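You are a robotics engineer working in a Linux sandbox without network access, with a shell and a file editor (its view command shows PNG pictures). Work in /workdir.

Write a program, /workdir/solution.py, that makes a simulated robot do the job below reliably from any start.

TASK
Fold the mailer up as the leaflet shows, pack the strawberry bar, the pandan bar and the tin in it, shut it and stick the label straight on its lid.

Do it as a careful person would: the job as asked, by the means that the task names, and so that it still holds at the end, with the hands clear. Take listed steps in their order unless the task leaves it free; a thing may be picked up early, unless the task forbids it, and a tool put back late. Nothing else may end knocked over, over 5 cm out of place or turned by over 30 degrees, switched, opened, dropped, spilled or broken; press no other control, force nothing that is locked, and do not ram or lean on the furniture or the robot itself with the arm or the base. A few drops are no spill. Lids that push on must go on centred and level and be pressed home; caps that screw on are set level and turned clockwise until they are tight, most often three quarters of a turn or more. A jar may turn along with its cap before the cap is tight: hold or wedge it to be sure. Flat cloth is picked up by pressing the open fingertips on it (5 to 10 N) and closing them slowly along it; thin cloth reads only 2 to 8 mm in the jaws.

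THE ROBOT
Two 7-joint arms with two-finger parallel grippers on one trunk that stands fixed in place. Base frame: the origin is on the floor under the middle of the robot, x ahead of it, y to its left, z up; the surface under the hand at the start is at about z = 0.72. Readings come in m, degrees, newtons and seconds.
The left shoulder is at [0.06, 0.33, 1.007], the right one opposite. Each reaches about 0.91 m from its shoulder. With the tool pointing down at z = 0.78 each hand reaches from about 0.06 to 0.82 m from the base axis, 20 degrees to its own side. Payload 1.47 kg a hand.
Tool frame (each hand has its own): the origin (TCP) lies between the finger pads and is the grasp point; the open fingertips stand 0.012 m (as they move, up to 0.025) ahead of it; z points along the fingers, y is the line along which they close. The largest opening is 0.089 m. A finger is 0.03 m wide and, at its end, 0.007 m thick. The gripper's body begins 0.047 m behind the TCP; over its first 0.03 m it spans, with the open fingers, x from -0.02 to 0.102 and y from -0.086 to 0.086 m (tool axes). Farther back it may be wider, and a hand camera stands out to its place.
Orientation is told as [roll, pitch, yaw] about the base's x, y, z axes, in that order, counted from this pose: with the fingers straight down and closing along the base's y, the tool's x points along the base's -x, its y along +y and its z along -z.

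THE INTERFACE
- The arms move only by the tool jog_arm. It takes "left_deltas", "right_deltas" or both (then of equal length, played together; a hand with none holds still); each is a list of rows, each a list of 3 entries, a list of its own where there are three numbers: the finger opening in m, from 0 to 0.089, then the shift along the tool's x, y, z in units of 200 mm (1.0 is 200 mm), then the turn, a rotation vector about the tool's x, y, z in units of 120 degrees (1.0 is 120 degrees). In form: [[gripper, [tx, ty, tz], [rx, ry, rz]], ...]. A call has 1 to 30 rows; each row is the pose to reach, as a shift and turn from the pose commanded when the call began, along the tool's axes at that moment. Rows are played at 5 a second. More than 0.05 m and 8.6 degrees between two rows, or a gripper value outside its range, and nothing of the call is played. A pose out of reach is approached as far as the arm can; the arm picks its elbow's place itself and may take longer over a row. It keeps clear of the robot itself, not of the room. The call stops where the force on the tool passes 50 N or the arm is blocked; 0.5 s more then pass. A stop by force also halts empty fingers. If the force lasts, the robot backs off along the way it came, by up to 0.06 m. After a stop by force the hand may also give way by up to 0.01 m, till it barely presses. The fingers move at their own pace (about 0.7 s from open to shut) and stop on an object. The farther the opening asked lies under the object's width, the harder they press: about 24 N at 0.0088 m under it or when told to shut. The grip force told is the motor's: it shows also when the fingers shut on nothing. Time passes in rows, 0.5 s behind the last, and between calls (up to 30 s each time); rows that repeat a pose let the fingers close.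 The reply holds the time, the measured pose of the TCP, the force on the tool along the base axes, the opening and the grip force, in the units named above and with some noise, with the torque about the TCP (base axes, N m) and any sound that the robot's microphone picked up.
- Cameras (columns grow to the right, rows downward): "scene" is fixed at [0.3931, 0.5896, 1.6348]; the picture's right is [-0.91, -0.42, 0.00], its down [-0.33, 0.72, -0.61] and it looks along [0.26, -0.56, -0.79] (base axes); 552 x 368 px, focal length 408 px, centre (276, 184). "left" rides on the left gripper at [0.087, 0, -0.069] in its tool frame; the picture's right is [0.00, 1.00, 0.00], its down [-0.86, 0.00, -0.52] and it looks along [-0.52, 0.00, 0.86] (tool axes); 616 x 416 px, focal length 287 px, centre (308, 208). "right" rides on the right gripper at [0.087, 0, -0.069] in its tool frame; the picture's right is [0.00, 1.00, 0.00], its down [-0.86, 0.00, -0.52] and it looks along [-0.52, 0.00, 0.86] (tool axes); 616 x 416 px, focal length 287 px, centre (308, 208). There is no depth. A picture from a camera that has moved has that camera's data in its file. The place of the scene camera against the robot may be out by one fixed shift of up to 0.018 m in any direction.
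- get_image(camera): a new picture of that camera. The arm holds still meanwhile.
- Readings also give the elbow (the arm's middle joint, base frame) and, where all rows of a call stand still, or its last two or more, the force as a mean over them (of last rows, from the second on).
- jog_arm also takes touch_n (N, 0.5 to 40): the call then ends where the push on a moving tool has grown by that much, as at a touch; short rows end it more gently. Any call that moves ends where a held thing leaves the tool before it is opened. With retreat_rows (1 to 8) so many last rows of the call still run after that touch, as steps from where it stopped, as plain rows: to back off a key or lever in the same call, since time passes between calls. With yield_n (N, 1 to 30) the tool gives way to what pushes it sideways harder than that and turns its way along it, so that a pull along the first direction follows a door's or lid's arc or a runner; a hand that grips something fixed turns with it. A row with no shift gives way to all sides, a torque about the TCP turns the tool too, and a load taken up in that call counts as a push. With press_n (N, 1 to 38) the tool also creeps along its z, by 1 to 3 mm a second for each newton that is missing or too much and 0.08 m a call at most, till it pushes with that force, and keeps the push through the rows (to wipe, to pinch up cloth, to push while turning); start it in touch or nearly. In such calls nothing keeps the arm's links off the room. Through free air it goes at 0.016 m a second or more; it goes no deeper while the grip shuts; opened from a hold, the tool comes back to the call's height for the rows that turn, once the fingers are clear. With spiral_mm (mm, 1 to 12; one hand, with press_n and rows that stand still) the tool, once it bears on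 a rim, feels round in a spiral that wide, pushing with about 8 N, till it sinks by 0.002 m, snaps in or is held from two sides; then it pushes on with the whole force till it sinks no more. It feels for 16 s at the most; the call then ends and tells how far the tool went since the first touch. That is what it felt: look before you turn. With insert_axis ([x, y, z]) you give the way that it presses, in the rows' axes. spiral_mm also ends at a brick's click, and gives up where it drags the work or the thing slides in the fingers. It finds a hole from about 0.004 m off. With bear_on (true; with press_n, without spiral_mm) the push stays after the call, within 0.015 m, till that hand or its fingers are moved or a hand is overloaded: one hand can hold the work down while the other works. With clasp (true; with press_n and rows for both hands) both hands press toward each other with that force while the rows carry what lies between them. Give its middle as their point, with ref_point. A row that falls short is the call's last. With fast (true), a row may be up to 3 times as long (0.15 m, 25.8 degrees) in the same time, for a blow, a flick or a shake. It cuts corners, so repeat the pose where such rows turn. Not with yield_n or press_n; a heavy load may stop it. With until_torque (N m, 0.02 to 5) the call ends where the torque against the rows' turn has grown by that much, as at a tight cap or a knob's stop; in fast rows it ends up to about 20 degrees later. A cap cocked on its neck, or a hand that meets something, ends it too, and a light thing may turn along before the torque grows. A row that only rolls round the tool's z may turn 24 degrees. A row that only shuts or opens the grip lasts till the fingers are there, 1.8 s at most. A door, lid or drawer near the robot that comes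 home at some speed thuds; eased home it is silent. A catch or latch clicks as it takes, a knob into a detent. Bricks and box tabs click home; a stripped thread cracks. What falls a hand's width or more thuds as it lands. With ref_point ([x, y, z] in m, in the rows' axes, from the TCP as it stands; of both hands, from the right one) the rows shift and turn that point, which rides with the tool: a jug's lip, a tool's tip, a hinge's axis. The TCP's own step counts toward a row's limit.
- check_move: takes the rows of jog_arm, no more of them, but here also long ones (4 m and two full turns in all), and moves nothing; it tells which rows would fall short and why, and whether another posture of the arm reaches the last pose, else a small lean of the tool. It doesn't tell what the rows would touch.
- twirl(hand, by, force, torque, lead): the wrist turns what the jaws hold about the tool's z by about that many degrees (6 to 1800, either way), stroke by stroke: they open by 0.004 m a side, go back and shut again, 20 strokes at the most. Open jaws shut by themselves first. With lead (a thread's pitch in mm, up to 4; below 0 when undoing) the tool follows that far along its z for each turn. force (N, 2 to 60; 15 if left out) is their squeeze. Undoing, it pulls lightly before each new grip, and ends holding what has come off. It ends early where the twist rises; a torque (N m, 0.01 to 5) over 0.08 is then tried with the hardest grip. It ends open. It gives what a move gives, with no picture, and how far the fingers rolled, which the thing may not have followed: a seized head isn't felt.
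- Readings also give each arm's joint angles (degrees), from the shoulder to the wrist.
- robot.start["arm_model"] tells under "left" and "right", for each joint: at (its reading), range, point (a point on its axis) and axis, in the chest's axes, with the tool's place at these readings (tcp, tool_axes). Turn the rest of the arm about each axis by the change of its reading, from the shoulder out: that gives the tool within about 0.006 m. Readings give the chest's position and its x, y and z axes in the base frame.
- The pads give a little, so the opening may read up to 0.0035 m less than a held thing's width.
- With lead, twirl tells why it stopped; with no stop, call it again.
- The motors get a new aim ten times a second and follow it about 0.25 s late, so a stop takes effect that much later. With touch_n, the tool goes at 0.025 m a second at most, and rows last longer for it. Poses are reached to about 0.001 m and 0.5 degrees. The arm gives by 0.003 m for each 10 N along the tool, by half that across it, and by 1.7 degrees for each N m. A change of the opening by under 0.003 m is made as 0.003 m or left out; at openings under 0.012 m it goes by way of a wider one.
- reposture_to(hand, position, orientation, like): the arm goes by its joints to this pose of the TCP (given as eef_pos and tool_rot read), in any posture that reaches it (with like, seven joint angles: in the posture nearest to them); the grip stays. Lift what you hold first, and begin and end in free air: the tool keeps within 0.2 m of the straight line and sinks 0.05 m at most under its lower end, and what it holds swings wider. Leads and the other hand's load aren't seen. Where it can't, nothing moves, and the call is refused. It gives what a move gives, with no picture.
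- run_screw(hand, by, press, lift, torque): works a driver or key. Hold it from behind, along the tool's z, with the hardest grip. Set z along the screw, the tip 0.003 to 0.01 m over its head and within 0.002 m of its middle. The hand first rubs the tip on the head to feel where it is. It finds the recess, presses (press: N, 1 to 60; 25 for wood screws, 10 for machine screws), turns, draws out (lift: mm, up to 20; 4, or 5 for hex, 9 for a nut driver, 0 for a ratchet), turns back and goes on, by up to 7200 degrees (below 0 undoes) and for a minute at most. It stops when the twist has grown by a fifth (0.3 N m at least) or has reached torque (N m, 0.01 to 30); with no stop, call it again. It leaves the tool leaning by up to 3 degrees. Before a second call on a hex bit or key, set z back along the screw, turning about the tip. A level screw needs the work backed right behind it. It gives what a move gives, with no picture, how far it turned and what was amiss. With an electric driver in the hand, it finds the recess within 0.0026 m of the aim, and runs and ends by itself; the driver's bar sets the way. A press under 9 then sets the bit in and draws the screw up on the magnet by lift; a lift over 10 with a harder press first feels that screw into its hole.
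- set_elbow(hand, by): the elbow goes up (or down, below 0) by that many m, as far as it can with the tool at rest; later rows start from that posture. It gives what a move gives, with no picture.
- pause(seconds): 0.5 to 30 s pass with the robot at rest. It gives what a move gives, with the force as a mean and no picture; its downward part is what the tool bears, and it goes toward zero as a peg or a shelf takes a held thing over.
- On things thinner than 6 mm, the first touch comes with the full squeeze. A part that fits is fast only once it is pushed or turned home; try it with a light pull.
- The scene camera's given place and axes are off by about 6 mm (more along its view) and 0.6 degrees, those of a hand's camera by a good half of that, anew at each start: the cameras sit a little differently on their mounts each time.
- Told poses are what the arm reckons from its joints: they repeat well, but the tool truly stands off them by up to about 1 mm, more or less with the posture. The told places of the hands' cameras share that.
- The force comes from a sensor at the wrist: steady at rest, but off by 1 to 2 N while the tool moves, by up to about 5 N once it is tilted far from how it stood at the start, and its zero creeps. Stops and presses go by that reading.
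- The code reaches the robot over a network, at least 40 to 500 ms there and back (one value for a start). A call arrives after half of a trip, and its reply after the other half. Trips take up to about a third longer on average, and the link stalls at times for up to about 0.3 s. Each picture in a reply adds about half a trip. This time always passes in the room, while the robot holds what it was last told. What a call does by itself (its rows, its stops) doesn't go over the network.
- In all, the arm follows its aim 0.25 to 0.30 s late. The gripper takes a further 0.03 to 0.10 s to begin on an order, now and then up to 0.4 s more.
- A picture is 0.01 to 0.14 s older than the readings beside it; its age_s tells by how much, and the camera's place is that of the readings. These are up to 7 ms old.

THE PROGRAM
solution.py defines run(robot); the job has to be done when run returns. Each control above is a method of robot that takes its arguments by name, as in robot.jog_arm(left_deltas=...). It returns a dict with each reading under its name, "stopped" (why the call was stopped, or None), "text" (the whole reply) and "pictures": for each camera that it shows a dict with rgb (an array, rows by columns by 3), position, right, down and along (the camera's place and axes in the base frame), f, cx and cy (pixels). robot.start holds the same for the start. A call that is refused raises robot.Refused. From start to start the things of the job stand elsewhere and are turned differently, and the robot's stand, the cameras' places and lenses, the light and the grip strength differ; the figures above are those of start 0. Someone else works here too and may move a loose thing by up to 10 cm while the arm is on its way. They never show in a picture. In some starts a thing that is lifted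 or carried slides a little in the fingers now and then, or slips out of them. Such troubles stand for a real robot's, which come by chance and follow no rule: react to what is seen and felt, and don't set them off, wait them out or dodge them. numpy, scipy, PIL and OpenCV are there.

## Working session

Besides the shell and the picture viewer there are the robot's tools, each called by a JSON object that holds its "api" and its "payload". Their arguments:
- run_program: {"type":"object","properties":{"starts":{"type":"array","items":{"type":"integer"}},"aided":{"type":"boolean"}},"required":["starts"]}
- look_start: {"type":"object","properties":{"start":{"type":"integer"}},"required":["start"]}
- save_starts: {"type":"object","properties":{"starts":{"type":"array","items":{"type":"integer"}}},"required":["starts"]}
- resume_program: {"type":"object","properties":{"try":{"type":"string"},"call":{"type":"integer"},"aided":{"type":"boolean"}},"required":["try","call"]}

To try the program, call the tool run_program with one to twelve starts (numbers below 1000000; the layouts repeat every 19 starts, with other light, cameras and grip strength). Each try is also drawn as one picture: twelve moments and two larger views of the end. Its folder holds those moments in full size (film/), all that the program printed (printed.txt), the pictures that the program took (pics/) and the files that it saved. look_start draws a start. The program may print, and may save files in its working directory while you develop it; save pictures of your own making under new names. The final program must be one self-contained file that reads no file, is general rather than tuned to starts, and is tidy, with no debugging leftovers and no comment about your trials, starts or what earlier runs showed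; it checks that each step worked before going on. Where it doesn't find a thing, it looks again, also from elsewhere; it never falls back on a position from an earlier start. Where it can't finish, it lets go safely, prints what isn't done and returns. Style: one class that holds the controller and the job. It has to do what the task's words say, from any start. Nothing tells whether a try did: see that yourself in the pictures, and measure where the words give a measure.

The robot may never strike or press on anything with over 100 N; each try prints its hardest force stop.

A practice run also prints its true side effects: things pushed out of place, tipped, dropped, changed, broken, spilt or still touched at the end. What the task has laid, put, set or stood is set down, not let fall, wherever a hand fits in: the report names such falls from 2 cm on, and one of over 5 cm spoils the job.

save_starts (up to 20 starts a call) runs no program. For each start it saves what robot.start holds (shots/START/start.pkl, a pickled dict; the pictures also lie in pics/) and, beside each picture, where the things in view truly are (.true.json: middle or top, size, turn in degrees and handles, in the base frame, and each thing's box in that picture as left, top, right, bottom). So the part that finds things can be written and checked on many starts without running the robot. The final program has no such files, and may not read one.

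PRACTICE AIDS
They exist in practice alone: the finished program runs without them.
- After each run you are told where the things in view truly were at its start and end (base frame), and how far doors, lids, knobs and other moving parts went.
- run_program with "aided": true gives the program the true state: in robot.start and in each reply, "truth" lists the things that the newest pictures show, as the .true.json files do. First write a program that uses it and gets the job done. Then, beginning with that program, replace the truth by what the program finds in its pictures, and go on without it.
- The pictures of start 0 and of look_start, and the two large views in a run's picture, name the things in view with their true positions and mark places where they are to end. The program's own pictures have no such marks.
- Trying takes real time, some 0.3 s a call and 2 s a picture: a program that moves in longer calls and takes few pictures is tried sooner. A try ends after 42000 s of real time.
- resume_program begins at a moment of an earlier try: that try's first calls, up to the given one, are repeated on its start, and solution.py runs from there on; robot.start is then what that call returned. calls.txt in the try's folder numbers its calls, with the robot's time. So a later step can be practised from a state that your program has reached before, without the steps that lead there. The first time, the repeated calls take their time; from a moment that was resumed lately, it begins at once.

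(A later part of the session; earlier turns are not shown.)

```bash
cd /workdir && cat core.py flow.py
```

```text
import re
from contextlib import suppress
from types import SimpleNamespace

import cv2
import numpy as np
from scipy.spatial.transform import Rotation

HANDS = ('left', 'right')
X, Y, Z = np.eye(3)
DOWN = np.diag([-1., 1., -1.])
HALF_TURN = np.diag([-1., -1., 1.])
JOINT_STIFFNESS = np.array([380., 450., 1500., 2500., 1500., 330., 1e4])
ARM, WRIST, WRIST_ASIDE = 628., 247., 76.
JOINT_STEP = 11.
OPEN = 89.
CLEAR = 330.


def sin(deg):
    return np.sin(np.radians(deg))


def cos(deg):
    return np.cos(np.radians(deg))


def ceiling(value):
    return int(np.ceil(value - 1e-3))


def compass(deg):
    return np.array([cos(deg), sin(deg), 0.])


def turn(axis, deg):
    return cv2.Rodrigues(np.radians(deg) * np.asarray(axis, float))[0]


def tool(camera, lean_x=0., lean_y=0.):
    """Fingers down, the camera toward a compass angle, the wrist leaning toward +x and +y."""
    return turn(Y, lean_x) @ turn(X, -lean_y) @ turn(Z, camera - 180) @ DOWN


def finger_reach(opening):
    """How far the fingertips stand ahead of the TCP."""
    return np.sqrt(55. ** 2 - (opening / 2 - 9) ** 2) - 29.9


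def pose(point, axes, opening=0., offset=(0, 0, 0)):
    """The pose (TCP, axes, opening) that puts a point, offset from between the fingertips, at point."""
    return np.asarray(point, float) - axes @ (offset + finger_reach(opening) * Z), axes, opening


def between(start, end, count):
    """Evenly spaced poses from just after one pose up to another, all with the latter's opening."""
    spin = Rotation.from_matrix(start[1].T @ end[1]).as_rotvec(degrees=True)
    return [(start[0] + part * (end[0] - start[0]), start[1] @ turn(spin, part), end[2])
            for part in np.arange(1, count + 1) / count]


def shifted(p, by):
    return p[0] + by, p[1], p[2]


def up(p, by):
    return shifted(p, by * Z)


def opened(p, opening):
    return p[0], p[1], opening


def flipped(p):
    return p[0], p[1] @ HALF_TURN, p[2]


class Job:
    def __init__(self, robot):
        self.robot = robot
        self.reply = robot.start
        self.aim = {h: self.measured(h) for h in HANDS}
        self.chain = {h: self.read_chain(h) for h in HANDS}
        self.table = 720.
        self.held = {}
        self.cast = {}
        self.mount = {h: np.zeros(6) for h in HANDS}
        self.place, self.folds = None, {}
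        self.edge, self.board, self.label = None, None, None
        self.loose, self.bar_sides = [], {}
        self.set_frame((0, 0, 0))

    # ---- frames and readings

    def set_frame(self, place, side=1):
        """Work in the frame at (x, y, yaw) on the table; side -1 mirrors it and swaps the hands."""
        self.origin = np.array([place[0], place[1], self.table])
        self.mirror = np.diag([1., side, 1.])
        self.axes = turn(Z, place[2]) @ self.mirror
        self.side = side
        self.near, self.far = HANDS[::side]

    def to_base(self, p):
        return self.origin + self.axes @ p[0], self.axes @ p[1] @ self.mirror, p[2]

    def to_frame(self, p):
        return self.axes.T @ (p[0] - self.origin), self.axes.T @ p[1] @ self.mirror, p[2]

    def measured(self, hand):
        axes = Rotation.from_euler('xyz', self.reply[hand + '_tool_rot'], degrees=True).as_matrix() @ DOWN
        return 1000 * np.array(self.reply[hand + '_eef_pos']), axes, self.opening(hand)

    def opening(self, hand):
        return float(np.clip(1000 * self.reply[hand + '_grip_width'], 0, OPEN))

    def aimed(self, hand):
        return self.to_frame(self.aim[hand])

    def actual(self, hand):
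        return self.to_frame(self.measured(hand))

    def force(self, hand):
        return self.axes.T @ self.reply[hand + '_contact_force']

    # ---- arm model

    def read_chain(self, hand):
        model, chest = self.robot.start['arm_model'][hand], np.array(self.robot.start['chest position'])
        axis = np.array(model['axis'])
        axis /= np.linalg.norm(axis, axis=1)[:, None]
        cross = np.array([np.cross(np.eye(3), a) for a in axis])
        return dict(at=np.radians(model['at']), limit=np.radians(model['range']), axis=axis, cross=cross,
                    cross2=cross @ cross, point=model['point'] + chest, tcp=model['tcp'] + chest,
                    axes=Rotation.from_matrix(np.array(model['tool_axes']).T).as_matrix())

    def forward(self, hand, q):
        """TCP (m), tool axes, and each joint's point and axis at the joint angles q."""
        c = self.chain[hand]
        d = (q - c['at'])[:, None, None]
        turns = np.eye(3) + np.sin(d) * c['cross'] + (1 - np.cos(d)) * c['cross2']
        rot, shift, points, axes = np.eye(3), np.zeros(3), np.empty((7, 3)), np.empty((7, 3))
        for i in range(7):
            points[i], axes[i] = rot @ c['point'][i] + shift, rot @ c['axis'][i]
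            rot = rot @ turns[i]
            shift = points[i] - rot @ c['point'][i]
        return rot @ c['tcp'] + shift, rot @ c['axes'], points, axes

    def inverse(self, hand, target, q, rest=None):
        """Joint angles near q that reach a base-frame pose, or None."""
        low, high = self.chain[hand]['limit'].T
        for _ in range(40):
            tcp, rot, points, axes = self.forward(hand, q)
            error = np.r_[target[0] / 1000 - tcp, 0.3 * Rotation.from_matrix(target[1] @ rot.T).as_rotvec()]
            jac = np.vstack([np.cross(axes, tcp - points).T, 0.3 * axes.T])
            inv = jac.T @ np.linalg.inv(jac @ jac.T + 1e-4 * np.eye(6))
            step = inv @ error
            if rest is not None:
                pull = 0.3 * (rest - q) * [0, 0, 1, 0, 0.3, 0, 0]
                step += pull - inv @ (jac @ pull)
            size = np.abs(step).max()
            q = np.clip(q + step * min(1, 0.3 / (size + 1e-9)), low + 0.02, high - 0.02)
            if size < 3e-3:
                break
        return q if np.linalg.norm(error) < 0.003 else None

    def joint_pace(self, hand, rows, q):
        """The joint angles at the end of some rows, and the most degrees that a joint turns in one of them."""
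        fastest = 0
        for row in rows:
            if (after := self.inverse(hand, row, q)) is not None:
                q, fastest = after, max(fastest, np.degrees(np.abs(after - q).max()))
        return q, fastest

    def posture(self, hand, path):
        """The most comfortable way to follow a path: its ease (degrees to spare) and first joint angles."""
        c = self.chain[hand]
        targets = [self.to_base(p) for p in path]
        away = targets[0][0] / 1000 - c['point'][0]
        heading = np.degrees(np.arctan2(away[1], away[0])) * c['axis'][0][2]
        best = -99., None
        for elbow, wrist in ((0, 0), (0, 80), (0, -80), (40, 60), (-40, -60), (40, -60), (-40, 60)):
            for spin in (-115, 0, 115):
                rest = np.radians([heading - elbow, 10, elbow, 115, wrist, 60, spin])
                angles = [self.inverse(hand, targets[0], rest, rest)]
                while angles[-1] is not None and len(angles) < len(targets):
                    angles.append(self.inverse(hand, targets[len(angles)], angles[-1]))
                if angles[-1] is None:
                    continue
                q, limit = np.degrees(angles), np.degrees(c['limit'])
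                ease = min(40, (q - limit[:, 0]).min(), (limit[:, 1] - q).min(), 1.5 * (178 - q[:, 3].max()),
                           q[:, 3].min() - 25)
                ease -= 0.05 * np.abs(q[:, [2, 4]]).max(0).sum()
                if ease > best[0]:
                    best = ease, q[0]
            if best[0] > 30:
                break
        return best

    def compliance(self, hand):
        """How many mm the tool gives for each newton on it."""
        tcp, _, points, axes = self.forward(hand, np.radians(self.reply[hand + '_joint angles']))
        jac = self.axes.T @ np.cross(axes, tcp - points).T
        return 1000 * (jac / JOINT_STIFFNESS) @ jac.T + 0.05 * np.eye(3)

    def overreach(self, hand, p):
        """The level shift toward the shoulder that a pose needs to be within easy reach."""
        tcp, axes, _ = self.to_base(p)
        arm = tcp - WRIST * axes[:, 2] - 1000 * self.chain[hand]['point'][0]
        most = WRIST_ASIDE + np.sqrt(max(ARM ** 2 - arm[2] ** 2, 0))
        return self.axes.T @ (arm * [1, 1, 0]) * min(most / np.hypot(*arm[:2]) - 1, 0)

    def overhead(self, hand, p, height):
        """A pose raised to a height, and drawn in where the arm is too short for that."""
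        over = up(p, max(0, height - p[0][2]))
        return shifted(over, self.overreach(hand, over))

    # ---- moves

    def call(self, name, **arguments):
        self.reply = getattr(self.robot, name)(**arguments)
        return self.reply

    def rows(self, paths, step, angle):
        """Cut the hands' paths (of equal length) into rows of at most step mm and angle degrees.

        Where joints would have to race, and the tool would stray from its line, the rows are made shorter.
        """
        last = {h: self.aim[h] for h in paths}
        joints = {h: np.radians(self.reply[h + '_joint angles']) for h in paths}
        rows = {h: [] for h in paths}
        for stage in zip(*paths.values()):
            goal, count = {h: self.to_base(p) for h, p in zip(paths, stage)}, 1
            for h in paths:
                spin = Rotation.from_matrix(last[h][1].T @ goal[h][1]).magnitude()
                least = max(1, ceiling(np.linalg.norm(goal[h][0] - last[h][0]) / step), ceiling(np.degrees(spin) / angle))
                joints[h], fastest = self.joint_pace(h, between(last[h], goal[h], least), joints[h])
                count = max(count, least, ceiling(least * min(fastest / JOINT_STEP, 4)))
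            for h in paths:
                rows[h] += between(last[h], goal[h], count)
            last = goal
        return rows

    def deltas(self, hand, rows):
        place, axes, _ = self.aim[hand]
        return [[float(g) / 1000, (axes.T @ (p - place) / 200).tolist(),
                 (Rotation.from_matrix(axes.T @ r).as_rotvec(degrees=True) / 120).tolist()] for p, r, g in rows]

    def follow(self, hand, *path, other=None, step=35, angle=7.5, settle=0, carrying=False, **options):
        """Follow the path (and the other hand its own); False where the robot stopped or fell short."""
        paths = {hand: path}
        if other:
            paths[HANDS[hand == 'left']] = other
        rows = {h: r + r[-1:] * settle for h, r in self.rows(paths, step, angle).items()}
        while rows[hand]:
            size = ceiling(len(rows[hand]) / ceiling(len(rows[hand]) / 22))
            reply = self.call('jog_arm', **{h + '_deltas': self.deltas(h, r[:size]) for h, r in rows.items()}, **options)
            self.aim.update({h: r[size - 1] for h, r in rows.items()})
            if reply['stopped']:
                self.recover_aims(rows)
                if carrying or 'held thing left' not in reply['text']:
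                    return False
                size = int(re.search(r'in row (\d+)', reply['text']).group(1))
                ahead = self.rows({h: [self.to_frame(r[size - 1])] for h, r in rows.items()}, step, angle)
                rows = {h: ahead[h] + r[size:] for h, r in rows.items()}
            elif 'out of reach' in reply['text'] or 'would meet' in reply['text']:
                self.aim.update({h: opened(self.measured(h), self.aim[h][2]) for h in rows})
                return False
            else:
                rows = {h: r[size:] for h, r in rows.items()}
        return True

    def move(self, hand, *path, **how):
        if not self.follow(hand, *path, **how):
            raise RuntimeError(f'the {hand} arm was stopped on its way')

    def recover_aims(self, moving):
        """A stop makes both arms aim where they stand: take that over, and restore a hold on the card."""
        holds = {h: self.aimed(h) for h in self.held if h not in moving}
        self.aim = {h: opened(self.measured(h), self.aim[h][2]) for h in HANDS}
        stop = self.reply
        for h, at in holds.items():
            self.follow(h, at, step=5)
        self.reply = {**self.reply, 'text': stop['text']}

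    def rise(self, hand, height=CLEAR):
        here = self.aimed(hand)
        if here[0][2] < height - 5:
            self.follow(hand, self.overhead(hand, here, height), step=45)

    def repose(self, hand, target, angles):
        """Go by the joints to a base-frame pose; False where the robot finds no way."""
        place, axes, _ = target
        if angles is None:
            return False
        try:
            self.call('reposture_to', hand=hand, position=(place / 1000).tolist(), like=angles.tolist(),
                      orientation=Rotation.from_matrix(axes @ DOWN).as_euler('xyz', degrees=True).tolist())
        except self.robot.Refused:
            return False
        self.aim[hand] = place, axes, self.aim[hand][2]
        if np.linalg.norm(self.measured(hand)[0] - place) > 10:
            self.recover_aims([hand])
            return False
        return True

    def park(self, hand):
        """Take a hand up and out to its side, into a known posture."""
        sign = 1 if hand == 'left' else -1
        home = np.array([380., 400. * sign, self.table + CLEAR]), tool(0), 0.
        if np.linalg.norm(self.aim[hand][0] - home[0]) > 10:
            self.rise(hand)
            if not self.repose(hand, home, self.posture(hand, [self.to_frame(home)])[1]):
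                _, axes, opening = self.aim[hand]
                upright = turn(np.cross(Z, axes[:, 2]), np.degrees(1)) @ axes
                self.follow(hand, self.to_frame((home[0], upright, opening)))

    def approach(self, hand, path, height=CLEAR):
        """Bring a hand high over the path's first pose, in a posture that can follow all of it."""
        over = self.overhead(hand, path[0], height)
        ease, angles = self.posture(hand, [over, *path])
        if angles is None:
            raise RuntimeError(f'the {hand} arm cannot reach its work')
        self.rise(hand, height)
        if not self.repose(hand, self.to_base(over), angles):
            self.park(hand)
            if not self.repose(hand, self.to_base(over), angles):
                raise RuntimeError(f'the {hand} arm finds no way to its work')
        return ease

    def touch(self, hand, goal, force=3, step=3):
        """Move toward goal until something is felt; the pose there, or None."""
        start = self.aimed(hand)[0]
        if self.follow(hand, goal, step=step, touch_n=force):
            return None
        way = (goal[0] - start) / np.linalg.norm(goal[0] - start)
        stop = start + (self.actual(hand)[0] - start) @ way * way, *goal[1:]
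        self.aim[hand] = self.to_base(stop)
        return stop

    def bear(self, hand, at, force, tries=3, leeway=1.5, along=np.eye(3)):
        """Aim past a pose until the force on the tool is the wanted one (along some directions)."""
        give = self.compliance(hand)
        offset = -give @ force
        for _ in range(tries):
            self.move(hand, shifted(at, offset), step=4, settle=1)
            error = along @ (force - self.force(hand))
            if np.linalg.norm(error) < leeway:
                break
            offset = offset - give @ error

    def hold_down(self, hand, at, force=28):
        """Pin the card to the table with closed fingertips."""
        at = self.touch(hand, up(at, -8), step=4)
        if at is None:
            raise RuntimeError('no card under the holding hand')
        self.held[hand] = at
        self.bear(hand, self.held[hand], force * Z, tries=7, leeway=3)

    def let_up(self, hand, by=30):
        at = self.held.pop(hand)
        self.move(hand, at, step=5)
        self.move(hand, up(at, by))

    def withdraw(self):
        """After a setback: ease off, let go and draw both hands back along their fingers."""
        self.held = {}
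        for hand in sorted(HANDS, key=lambda h: -self.aim[h][0][2]):
            here = self.actual(hand)
            self.aim[hand] = self.to_base(opened(self.aimed(hand), here[2]))
            if here[0][2] < CLEAR - 60:
                here = opened(here, min(OPEN, here[2] + 16))
                self.follow(hand, here, step=6, settle=2)
                self.follow(hand, shifted(here, 20 * Z - 70 * here[1][:, 2]), step=12)
            self.rise(hand)

    # ---- the job

    def persist(self, step, *arguments, tries=3):
        """Repeat a step that ends in a setback; it is told the number of its attempt."""
        for attempt in range(tries):
            try:
                return step(*arguments, attempt)
            except RuntimeError as setback:
                if attempt == tries - 1:
                    raise
                print(f'Trying again: {setback}.')
                self.withdraw()

    def work(self, action, *arguments, **wanted):
        """Work on the mailer and look at it, until each named fold has its least angle; the other is the usual one."""
        for _ in range(5):
            try:
                action(*arguments)
            except RuntimeError as setback:
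                print(f'Looking again: {setback}.')
                self.withdraw()
            self.look({name: usual for name, (_, usual) in wanted.items()})
            short = [name for name, (least, _) in wanted.items() if self.folds[name] < least]
            if not short:
                return
        raise RuntimeError(f'the {short[0]} fold does not hold')

    def fold_back(self):
        self.work(self.raise_back, back=(27, 34))
        self.work(self.crease_back, back=(87, 95), lid=(-20, 0), tuck=(-60, 0),
                  **{f'{hand} back ear': (-90, -37) for hand in HANDS})

    def fold_front(self):
        self.work(self.raise_front, front=(28, 35))
        self.work(self.crease_front, front=(87, 93), **{f'{hand} front ear': (-90, -32) for hand in HANDS})

    def fold_next_side(self):
        """Ears in and the wall rolled over them, on the open side that lies better."""
        side = min((s for s in (1, -1) if self.folds.get(HANDS[s < 0] + ' inner', 0) < 60),
                   key=lambda s: self.best_place('side', s)[1])
        name = HANDS[side < 0]
        self.work(self.fold_ears, side, **{f'{name} {end} ear': (60, 80) for end in ('back', 'front')})
        self.work(self.fold_side, side, **{f'{name} {part}': (75, 90) for part in ('outer', 'top', 'inner')})

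    def pack_all(self):
        self.make_room('pack', 1)
        for item in ITEMS:
            self.persist(self.pack, item, tries=7)
        self.look()

    def shut(self):
        self.make_room('shut', -1)
        for side in (1, -1):
            self.work(self.fold_wing, side, **{HANDS[side < 0] + ' wing': (86, 92)})
        self.work(self.shut_lid, lid=(70, 90), tuck=(72, 89))
        self.press_lid()

    def fetch_label(self, attempt):
        self.peel_label(attempt)
        self.lay_label()

    def stick_label(self):
        self.persist(self.fetch_label)
        self.press_label()
        off, askew = self.label_error()
        if np.linalg.norm(off) > 12 or abs(askew) > 5:
            raise RuntimeError('the label sticks askew')

    def steps(self):
        return {'find the blank': lambda: self.persist(self.survey), 'fold up the back wall': self.fold_back,
                'fold up the front wall': self.fold_front, 'lock one side wall': self.fold_next_side,
                'lock the other side wall': self.fold_next_side, 'pack the bars and the tin': self.pack_all,
                'shut the lid': self.shut, 'stick the label on straight': self.stick_label}

    def do(self):
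        steps = self.steps()
        for done, step in enumerate(steps.values()):
            try:
                step()
            except (RuntimeError, self.robot.Refused) as trouble:
                print(f'Giving up: {trouble}. Not done: {", ".join(list(steps)[done:])}.')
                self.withdraw()
                break
        self.stand_back()
```

```bash
cd /workdir && cat fold.py see.py
```

```text
    # ---- folding

    def scoop(self, edge, outward, aside, flip, pin, push):
        """Get the outer finger's pad behind a panel's edge while the far hand pins the floor at pin.

        One corner of the pad is pressed to the edge and rolled up with it, then the other corner is swung
        in lower down. Gives the edge's offset from where it was expected.
        """
        hand, out, lift = self.near, compass(outward), 28 * sin(14) + 0.5

        def corner(gap, height, *tilt):
            p = pose([*edge, height] + gap * out, hook_axes(outward, aside, *tilt), OPEN, (-14 * aside, OPEN / 2, 0))
            return flipped(p) if flip else p

        self.move(self.far, up(pin, 8), other=[corner(7, 10, 6, 2.5, 0)], step=45)
        down = self.touch(hand, corner(7, -6, 6, 2.5, 0), force=2, step=2)
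        height = down[0][2] - corner(7, 0, 6, 2.5, 0)[0][2]
        self.hold_down(self.far, pin, 33)
        contact, give = corner(0, height, 6, 2.5, 0), self.compliance(hand)
        aim = 2 * out - give @ (3 * Z + 2 * out)
        for _ in range(20):
            self.move(hand, shifted(contact, aim), step=3, settle=1)
            force = self.force(hand)
            missing = push + force[2] - force @ out
            if missing < 1 and force[2] > 1.5:
                break
            aim = aim - give @ (np.clip(missing, -2, 3) * (force[2] > 1.5) * out + np.clip(3 - force[2], -1, 2) * Z)
        offset = (self.actual(hand)[0] - contact[0]) @ out * out + height * Z
        self.S(f'edge {offset.round(1)}')
        by = offset - self.compliance(hand) @ (push * out)
        self.move(hand, shifted(corner(0, lift, 6, 3, 14), by), step=5, angle=4)
        self.move(hand, shifted(corner(0, lift, 0, 3.5, 14), by), shifted(corner(4, lift, -9, 5, 14), by), step=5, angle=3)
        self.S('scooped')
        return offset

    def pressed(self, path, steps, offset, outward, slant=0.):
        """A lifting path aimed into the edge, so that the pad keeps its friction hold."""
        give, out = self.compliance(self.near), compass(outward)
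        result = []
        for p, (angle, push, *_) in zip(path, steps):
            along = cos(slant) * (cos(angle) * out + sin(angle) * Z) + sin(slant) * compass(outward + 90)
            result.append(shifted(p, (offset @ along - offset[2] * along[2]) * along + offset[2] * Z - push * give @ along))
        return result

    def raise_back(self):
        self.make_room('back', 1)
        near, far = self.near, self.far
        path = [flipped(on_wing(angle, 164.8, *rest)) for angle, _, *rest in BACK_LIFT]
        first = flipped(pose([237, 97, 0], hook_axes(19.3, 1, 6, 2.5, 0), OPEN, (-14, OPEN / 2, 0)))
        pin = pose([-25, -40, 7], tool(-90, -5, -18))
        self.approach(near, [first, path[0], path[-1]], 280)
        self.approach(far, [pin])
        offset = self.scoop((230.4, 95), 19.3, 1, True, pin, 6.5)
        lift = self.pressed(path, BACK_LIFT, offset, 0, 19.3)
        self.move(near, lift[0], step=6, angle=4)
        self.move(near, *lift[1:3], step=10)
        self.move(near, *lift[3:], step=18)
        self.S('back up')
        self.move(near, *path[-2:2:-1], shifted(path[3], [16, 0, -4]), shifted(path[3], [20, 0, 100]), step=25)
        self.let_up(far)

    def crease_back(self):
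        self.make_room('back', 1)
        near, far = self.near, self.far

        def behind(angle, radius, depth, along, *lean):
            point = [56.4 + radius * cos(angle) + 1.5 * sin(angle), along, 1.5 + radius * sin(angle) - 1.5 * cos(angle)]
            return pose(point, tool(0, *lean), 0, (-15, 0, -depth))

        path = [behind(*step) for step in BACK_CREASE]
        pin = pose([0, -205, 5], tool(0, 0, -15))
        self.approach(near, [path[0], path[5], path[8], path[-1]], 280)
        self.approach(far, [pin])
        self.move(far, up(pin, 8), other=[up(path[0], 70)], step=45)
        self.hold_down(far, pin, 32)
        self.move(near, *path[:9], step=20)
        self.move(near, *path[9:12], step=12)
        self.overbend(lambda angle: behind(angle, 62, 0, 40, 4, 6), 135)
        free = behind(84, 150, 0, 118, 10, 24)
        self.move(near, *path[11:5:-1], free, shifted(free, [15, 70, 40]), step=20)
        self.let_up(far)

    def overbend(self, at, start):
        """Press a wall far over and give the crease time to set."""
        self.move(self.near, at(start), at(146), at(155), step=6, settle=10)
        self.move(self.near, at(161), step=3, settle=10)
        self.move(self.near, at(166), step=3, settle=18)
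        self.S('166')
        self.move(self.near, at(150), at(start), step=8)

    def raise_front(self):
        self.make_room('front', 1, -1)
        near = self.near
        path = [on_front(angle, 74.6, *rest) for angle, _, *rest in FRONT_LIFT]
        first = flipped(pose([-138, 30, 0], hook_axes(180, -1, 6, 2.5, 0), OPEN, (14, OPEN / 2, 0)))
        over = [on_front(angle, 63, 0, 0, 14, 8, 22) for angle in (80, 90)]
        self.approach(near, [first, path[1], path[-1], over[-1]])
        offset = self.scoop((-131, 30), 180, -1, True, self.pin_floor(-22, -25), 7.5)
        lift = self.pressed(path, FRONT_LIFT, offset, 180)
        self.move(near, *lift[:3], step=8)
        self.move(near, *lift[3:], *over, step=7)
        self.S('front up')
        rest = [on_front(angle, 76, 12, 0, 14, 8, 22) for angle in (68, 54, 36)]
        self.move(near, over[0], *rest, shifted(rest[-1], [-14, 0, 0]), shifted(rest[-1], [-16, 0, 60]), step=12)
        self.leave_floor()

    def crease_front(self):
        self.make_room('front', 1, -1)
        near, far = self.near, self.far

        def behind(angle, radius, depth):
            point = [-56.4 - radius * cos(angle) - 1.5 * sin(angle), -40, 1.5 + radius * sin(angle) - 1.5 * cos(angle)]
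            return pose(point, tool(75, -14, 10), 0, (10, 7, -depth))

        hook = [behind(32, 86, 12)] + [behind(angle, 75, 12) for angle in (36, 50, 64)]
        over = [behind(angle, 63, 0) for angle in (78, 92, 105, 118, 130, 158)]
        pin = pose([-15, -205, 5], tool(0, 0, -18))
        self.approach(near, [hook[0], over[1], over[-1]])
        self.approach(far, [pin])
        self.move(far, up(pin, 8), other=[up(hook[0], 30)], step=45)
        self.hold_down(far, pin, 32)
        self.move(near, *hook, *over[:5], step=12)
        self.overbend(lambda angle: behind(angle, 63, 0), 135)
        self.move(near, *over[-2::-1], behind(60, 80, 12), behind(66, 170, 12), step=15)
        self.let_up(far)

    def fold_ear(self, end):
        """Sweep the ear of the back (end 1) or front (end -1) wall round, pushing low down by its foot."""
        path = [pose([end * (56.4 + 0.1 * z - radius * sin(angle)), 89.8 + radius * cos(angle), z], tool(*lean))
                for angle, radius, z, *lean in EAR_SWEEP[end]]
        start = shifted(path[0], [0, 45 * (end > 0), 20])
        self.approach(self.near, [start, path[0], *path[1::3]])
        self.move(self.near, up(start, 60), start, path[0], step=45)
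        self.move(self.near, *path[1:], step=9, settle=3)
        self.move(self.near, *path[-2:4:-1], shifted(path[5], [0, 50, 40]), step=15)
        self.S('ear rest')

    def fold_ears(self, side):
        self.make_room('side', side)
        pin = self.pin_floor()
        self.move(self.far, up(pin, 8), step=45)
        self.hold_down(self.far, pin, 22)
        self.fold_ear(1)
        self.fold_ear(-1)
        self.leave_floor()

    def pin_floor(self, y=-12, lean=-11):
        """Bring the far hand in under the standing lid, to just over the place where it is to pin the floor."""
        pin = pose([-18, y, 3 - 15 * sin(lean)], tool(180, -3, lean))
        entry = shifted(pin, [-24, 0, 90])
        self.approach(self.far, [entry, pin])
        self.move(self.far, entry, shifted(pin, [-8, 0, 55]), up(pin, 25), step=30)
        return pin

    def leave_floor(self):
        self.let_up(self.far, 25)
        here = self.aimed(self.far)
        self.move(self.far, shifted(here, [-8, -15, 55]), shifted(here, [-24, -60, 90]), shifted(here, [-20, -130, 130]))

    def fold_side(self, side):
        self.make_room('side', side)
        near = self.near
        path = [on_hinge(93, 90, -1, -14, angle, 155.2, *rest) for angle, _, *rest in SIDE_LIFT]
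        first = pose([-14, 255, 0], hook_axes(90, -1, 6, 2.5, 0), OPEN, (14, OPEN / 2, 0))

        def rolled(roll, reach, pitch, opening, finger):
            point = panel_point({'left outer': 90, 'left top': roll / 2, 'left inner': roll / 2}, 'left inner',
                                (-12, 175.2 + reach, 0))
            return pose(point, tool(180, 0, pitch), opening, (0, finger * opening / 2, 0))

        over = [rolled(roll, 62, pitch, 18, 1) for roll, pitch in ((5, 20), (20, 24), (35, 28), (52, 28), (65, 24), (78, 20))]
        self.approach(near, [first, path[1], path[-1], over[-1]])
        offset = self.scoop((-14, 248.5), 90, -1, False, self.pin_floor(), 4.5)
        lift = self.pressed(path, SIDE_LIFT, offset, 90)
        self.move(near, lift[0], step=6, angle=4)
        self.move(near, *lift[1:3], step=10)
        self.move(near, *lift[3:], step=12)
        self.S('side up')
        self.move(near, *over[:4], step=8)
        self.leave_floor()
        self.move(near, *over[4:], step=8)
        self.S('roll 78')
        self.move(near, rolled(88, 60, 20, 18, 1), *(rolled(88, 58, 20, g, 1) for g in (12, 6, 0)), step=5)
        self.move(near, rolled(90, 55, -10, 0, -1), step=5)
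        self.move(near, *(rolled(92, 54, -10, g, -1) for g in range(8, 81, 8)), step=6)
        self.move(near, rolled(95, 54, 12, 80, -1), step=6, angle=4)
        steps = []
        for roll in range(102, 167, 8):
            pitch, reach = np.interp(roll, (95, 140, 166), (12, 5, 0)), np.interp(roll, (95, 140), (54, 66))
            inset = 95.5 - rolled(roll, reach, 0, 0, 0)[0][1]
            steps.append(rolled(roll, reach, pitch, inset / cos(pitch), -1))
        self.move(near, *steps[:6], step=6)
        self.S('roll 142')
        self.move(near, *steps[6:], step=6)
        self.S('roll 166')
        low = pose([-12, 89.6, 12], tool(180), 6)
        self.move(near, opened(shifted(low, [0, -3, 0]), 14), opened(low, 0), step=3, settle=4)
        self.S('squeeze')
        self.move(near, low, settle=2)
        low = up(low, -4)
        for force in (20, 30, 42):
            self.bear(near, low, force * Z, leeway=4, along=np.outer(Z, Z))
        self.S(f'pushed {self.actual(near)[0][2] - 25:.1f}')
        self.move(near, self.aimed(near), settle=10)
        self.move(near, up(low, 2), step=4)
        self.move(near, opened(up(low, 2), 24), settle=1)
        self.move(near, opened(up(low, 20), 60), opened(up(low, 95), 70))

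    def stand_back(self):
        """Both hands up, out to their sides and into a known posture."""
        for hand in HANDS:
            self.park(hand)

    # ---- seeing

    def snap(self, hand):
        """A picture of a hand's camera, made ready for measuring."""
        self.call('pause', seconds=0.5)
        picture = self.picture(hand)
        if hand not in self.cast:
            self.cast[hand] = colour_cast(picture['rgb'])
        axes = Rotation.from_matrix(np.transpose([picture[k] for k in ('right', 'down', 'along')])).as_matrix()
        view = SimpleNamespace(hand=hand, place=1000 * np.array(picture['position']), axes=axes, focal=picture['f'],
                               centre=np.array([picture['cx'], picture['cy']]), known=np.ones(picture['rgb'].shape[:2], np.float32),
                               maps=colour_maps(picture['rgb'], self.cast[hand]))
        view.place, view.axes = remounted(view, self.mount[hand])
        view.known -= cv2.dilate(silhouette(view, finger_solids(self.measured(hand))), np.ones((19, 19)))
        return view

    def picture(self, hand):
        return self.robot.get_image(camera=hand)['pictures'][hand]

    def peer(self, hand, target, *how):
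        """A picture of a target from a viewpoint."""
        at = viewpoint(target, *how)
        self.approach(hand, [at], min(CLEAR, at[0][2]))
        if self.aim[hand][2] > 0:
            self.move(hand, at)
        return self.snap(hand)

    def survey(self, attempt):
        """Find the blank, true up both hand cameras on its outline and note what stands round it."""
        views, outlines = [], [panel[3] for panel in PANELS.values()]
        self.stand_back()
        for side in (1, -1):
            self.set_frame((0, 0, 0), side)
            views.append(self.peer(self.near, (470 + 40 * attempt, 180 - 70 * attempt, 0), 560, 200))
            place, score = search(views, 'card', ground_points((480, 50), 500, 6, self.table + 2), outlines,
                                  [box(-150, 330, -170, 170), box(-80, 80, -270, 270)], range(-60, 61, 3))
            if score < 0.55:
                raise RuntimeError('the blank is not in sight')
            target = min(place[0] + 70, 520), max(side * place[1], -40), 0
            views += [self.peer(self.near, target, *how) for how in TRUING_VIEWS]
            views.append(self.peer(self.near, (target[0], side * place[1] + 330 + 40 * attempt, 0), 500, -90, -8))
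            self.park(self.near)
        blank = mailer_solids({})

        def as_seen(values, view):
            origin, axes = remounted(view, values[3:9] if view.hand == 'left' else values[9:])
            return [(s - origin) @ axes @ view.axes.T + view.place for s in placed(blank, values, self.table)]

        values, support = refine(views, 'card', as_seen, [*place] + 12 * [0], [30, 30, 10] + 2 * [4, 4, 4, .5, .5, .5],
                                 (14, 10, 6, 4, 3, 3))
        self.S(f'survey {score:.2f} {support:.2f} {values.round(1)}')
        if support < 0.75:
            raise RuntimeError('the pictures of the blank do not agree')
        self.place = values[:3]
        for view in views:
            view.place, view.axes = remounted(view, values[3:9] if view.hand == 'left' else values[9:])
        self.mount = {'left': self.mount['left'] + values[3:9], 'right': self.mount['right'] + values[9:]}
        self.find_surroundings(views)

    def find_surroundings(self, views):
        """The table's front edge, the sample board and the label on its feeder."""
        points = ground_points(self.place - [150, 0, 0], 300, 2, self.table)
        shares = [sample(v.known * (1 - silhouette(v, self.mailer())), project(v, points)) for v in views]
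        light = sum(sample(v.maps['light'], project(v, points)) * share for v, share in zip(views, shares))
        profile = light.sum(0) / (sum(shares).sum(0) + 1)
        profile = np.maximum(profile, 0.5 * profile.max())[points[0, :, 0] < self.place[0] - 50]
        self.edge = points[0, 2 + np.argmax(profile[4:] - profile[:-4]), 0]
        self.board, score = search(views, 'board', ground_points(self.place + [150, -300, 0], 330, 5, self.table + 6),
                                   [BOARD], [grown(BOARD, 20)], range(0, 180, 5))
        self.S(f'edge {self.edge:.0f} board {self.board.round()} {score:.2f}')
        if score < 0.4:
            raise RuntimeError('the sample board is not in sight')
        self.label = self.find_label(views, self.place + [170, 300, 0], 330)

    def find_label(self, views, near, reach, kind='label', frame=(box(-22, 95, -59, 59), LABEL)):
        """The white label, framed by its dark feeder or by other polygons; a match without its edges is passed over."""
        height = self.table + FEEDER_HEIGHT

        def sheet(values, _=None):
            return placed([prism(LABEL, 0, 0.2)], values, height)

        for _ in range(4):
            place, score = search(views, kind, ground_points(near, reach, 4, height), [LABEL], frame, range(-44, 45, 4))
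            place, support = refine(views, kind, sheet, place, (5, 5, 8), (6, 4, 3, 3))
            self.report_label(place, score, support)
            if score > 0.4 and score + support > 0.95:
                return place
            for view in views:
                view.known *= 1 - silhouette(view, sheet(place))
        raise RuntimeError('the label is not where it should be')

    def mailer(self):
        return placed(mailer_solids(self.folds), self.place, self.table)

    def look(self, expected=None):
        """Measure the mailer's place and folds from both sides; the folds just worked on may be at any angle."""
        for attempt in range(3):
            views = []
            for hand in HANDS:
                self.rise(hand)
            for side in (1, -1):
                self.set_frame((*self.place[:2], 0), side)
                views.append(self.peer(self.near, (10, 20, 70), 400 + 40 * attempt, 190 + 10 * attempt, 8, 28))
            for aside in (0 * X, *(70 * compass(angle) for angle in range(0, 360, 60))):
                place, folds, support = measure_mailer(views, self.place + aside, self.folds, expected or {}, self.table)
                if support > 0.45:
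                    self.place, self.folds = place, folds
                    self.report(views, folds, support, expected)
                    return
            self.report(views, folds, support, expected)
        raise RuntimeError('the mailer does not look as it should')

    # ---- placing the mailer

    def best_place(self, stage, side):
        """The cheapest place for a stage, by the arms' comfort and the room there and on the way; and its cost."""
        ideal, leeway, supports, tall, low = SITES[stage]
        flat = self.folds.get('back', 0) < 70
        if self.folds.get('front', 0) < 70:
            supports = supports + [(10, 150), (10, -150)]
        grid = np.mgrid[330:self.place[0] + 30 if flat else 620:12, -170:210:12, -24:25:4].reshape(3, -1).T
        places = np.vstack([self.place, grid])
        cost = (((places * [1, side, side] - ideal) / leeway) ** 2).sum(1)
        cost[1:] += 0.9
        margin = np.r_[4, np.full(len(grid), 12)]
        for x, y in supports:
            cost += np.maximum(self.edge + margin - places[:, 0] - x * cos(places[:, 2]) + side * y * sin(places[:, 2]), 0)
        if stage == 'side':
            cost += np.maximum(205 - clearance(places, side, [(60, 330 * side)], [(-150, -120, 225, 245)]), 0) ** 2 / 50
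        feeder, board = footprint(FEEDER, self.label), footprint(BOARD, self.board)
        for polygon, height, rooms in [(feeder, 80, tall), (board, 35, low)] + [(p, 35, [PICKING_ROOM]) for p in self.loose]:
            card = [(*np.sort(s[:, 0])[[0, -1]], *np.sort(side * s[:, 1])[[0, -1]])
                    for s in mailer_solids(self.folds) if s[:, 2].min() < height]
            cost += np.maximum(12 - clearance(places, side, polygon, card + rooms), 0) ** 2 / 25
            for part in (0.33, 0.66):
                cost += np.maximum(4 - clearance(self.place + part * (places - self.place), side, polygon, card), 0) ** 2 / 25
        return places[np.argmin(cost)], cost.min()

    def make_room(self, stage, *sides):
        """Move the mailer where a stage is best done, from the better of the sides, and work in that frame."""
        side = min(sides, key=lambda s: self.best_place(stage, s)[1])
        for _ in range(2):
            place = self.best_place(stage, side)[0]
            self.S(f'room {stage} {side} {self.place.round()} -> {place.round()} cost {self.best_place(stage, side)[1]:.1f}')
            if np.allclose(place, self.place):
                break
            (self.carry if self.folds.get('front', 0) > 70 else self.drag)(place)
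            self.place = place
            self.look()
        self.set_frame(self.place, side)

    def drag(self, place):
        """Slide the mailer to (x, y, yaw) under both hands, which bear on its flat side panels."""
        ends, place = {}, place + CREEP * (place - self.place)
        for side in (1, -1):
            room = clearance(np.array([self.place, place]), side, footprint(FEEDER, self.label), [(-60, 50, 120, 245)])
            options = []
            for how in DRAG_HOLDS[:3 if self.folds.get('back', 0) > 20 else None]:
                start = pose([np.interp(room.min(), (-20, 10), (-30, 10)), 150, 5], tool(*how))
                self.set_frame(place, side)
                end = self.to_base(start)
                self.set_frame(self.place, side)
                ease = self.posture(self.near, [up(start, 300), up(start, 70), start, self.to_frame(end)])[0]
                options.append((ease - how[1], start, end))
            _, start, end = max(options, key=lambda option: option[0])
            self.approach(self.near, [start, self.to_frame(end)])
            ends[self.near] = self.to_base(start), end
        self.set_frame((0, 0, 0))
        start, end = ({h: self.to_frame(ends[h][i]) for h in HANDS} for i in (0, 1))
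        self.move('left', up(start['left'], 10), other=[up(start['right'], 10)], step=45)
        for hand in HANDS:
            self.hold_down(hand, start[hand], 13)
        sunk = {h: self.aimed(h)[0] - start[h][0] for h in HANDS}
        self.held = {}
        self.move('left', shifted(end['left'], sunk['left']), other=[shifted(end['right'], sunk['right'])], step=12, angle=3, settle=1)
        self.S('dragged')
        self.move('left', up(end['left'], 10), other=[up(end['right'], 10)], step=8)

    def carry(self, place):
        """Move the mailer to (x, y, yaw) by its upright front wall."""
        grip, options = pose([-56.4, 0, 48], tool(90)), []
        for side in (1, -1):
            self.set_frame(place, side)
            end = self.to_base(grip)
            self.set_frame(self.place, side)
            end = self.to_frame(end)
            options.append((self.posture(self.near, [up(grip, 300), grip, end])[0], side, end))
        _, side, end = max(options, key=lambda option: option[0])
        self.set_frame(self.place, side)
        hand = self.near
        self.park(self.far)
        self.approach(hand, [grip, end])
        self.move(hand, opened(up(grip, 70), 44), step=45)
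        self.move(hand, opened(grip, 44), step=20)
        self.move(hand, grip, settle=1)
        self.move(hand, up(grip, 1), up(end, 1), end, step=10, angle=3)
        self.move(hand, opened(end, 30), opened(up(end, 60), 30))
```

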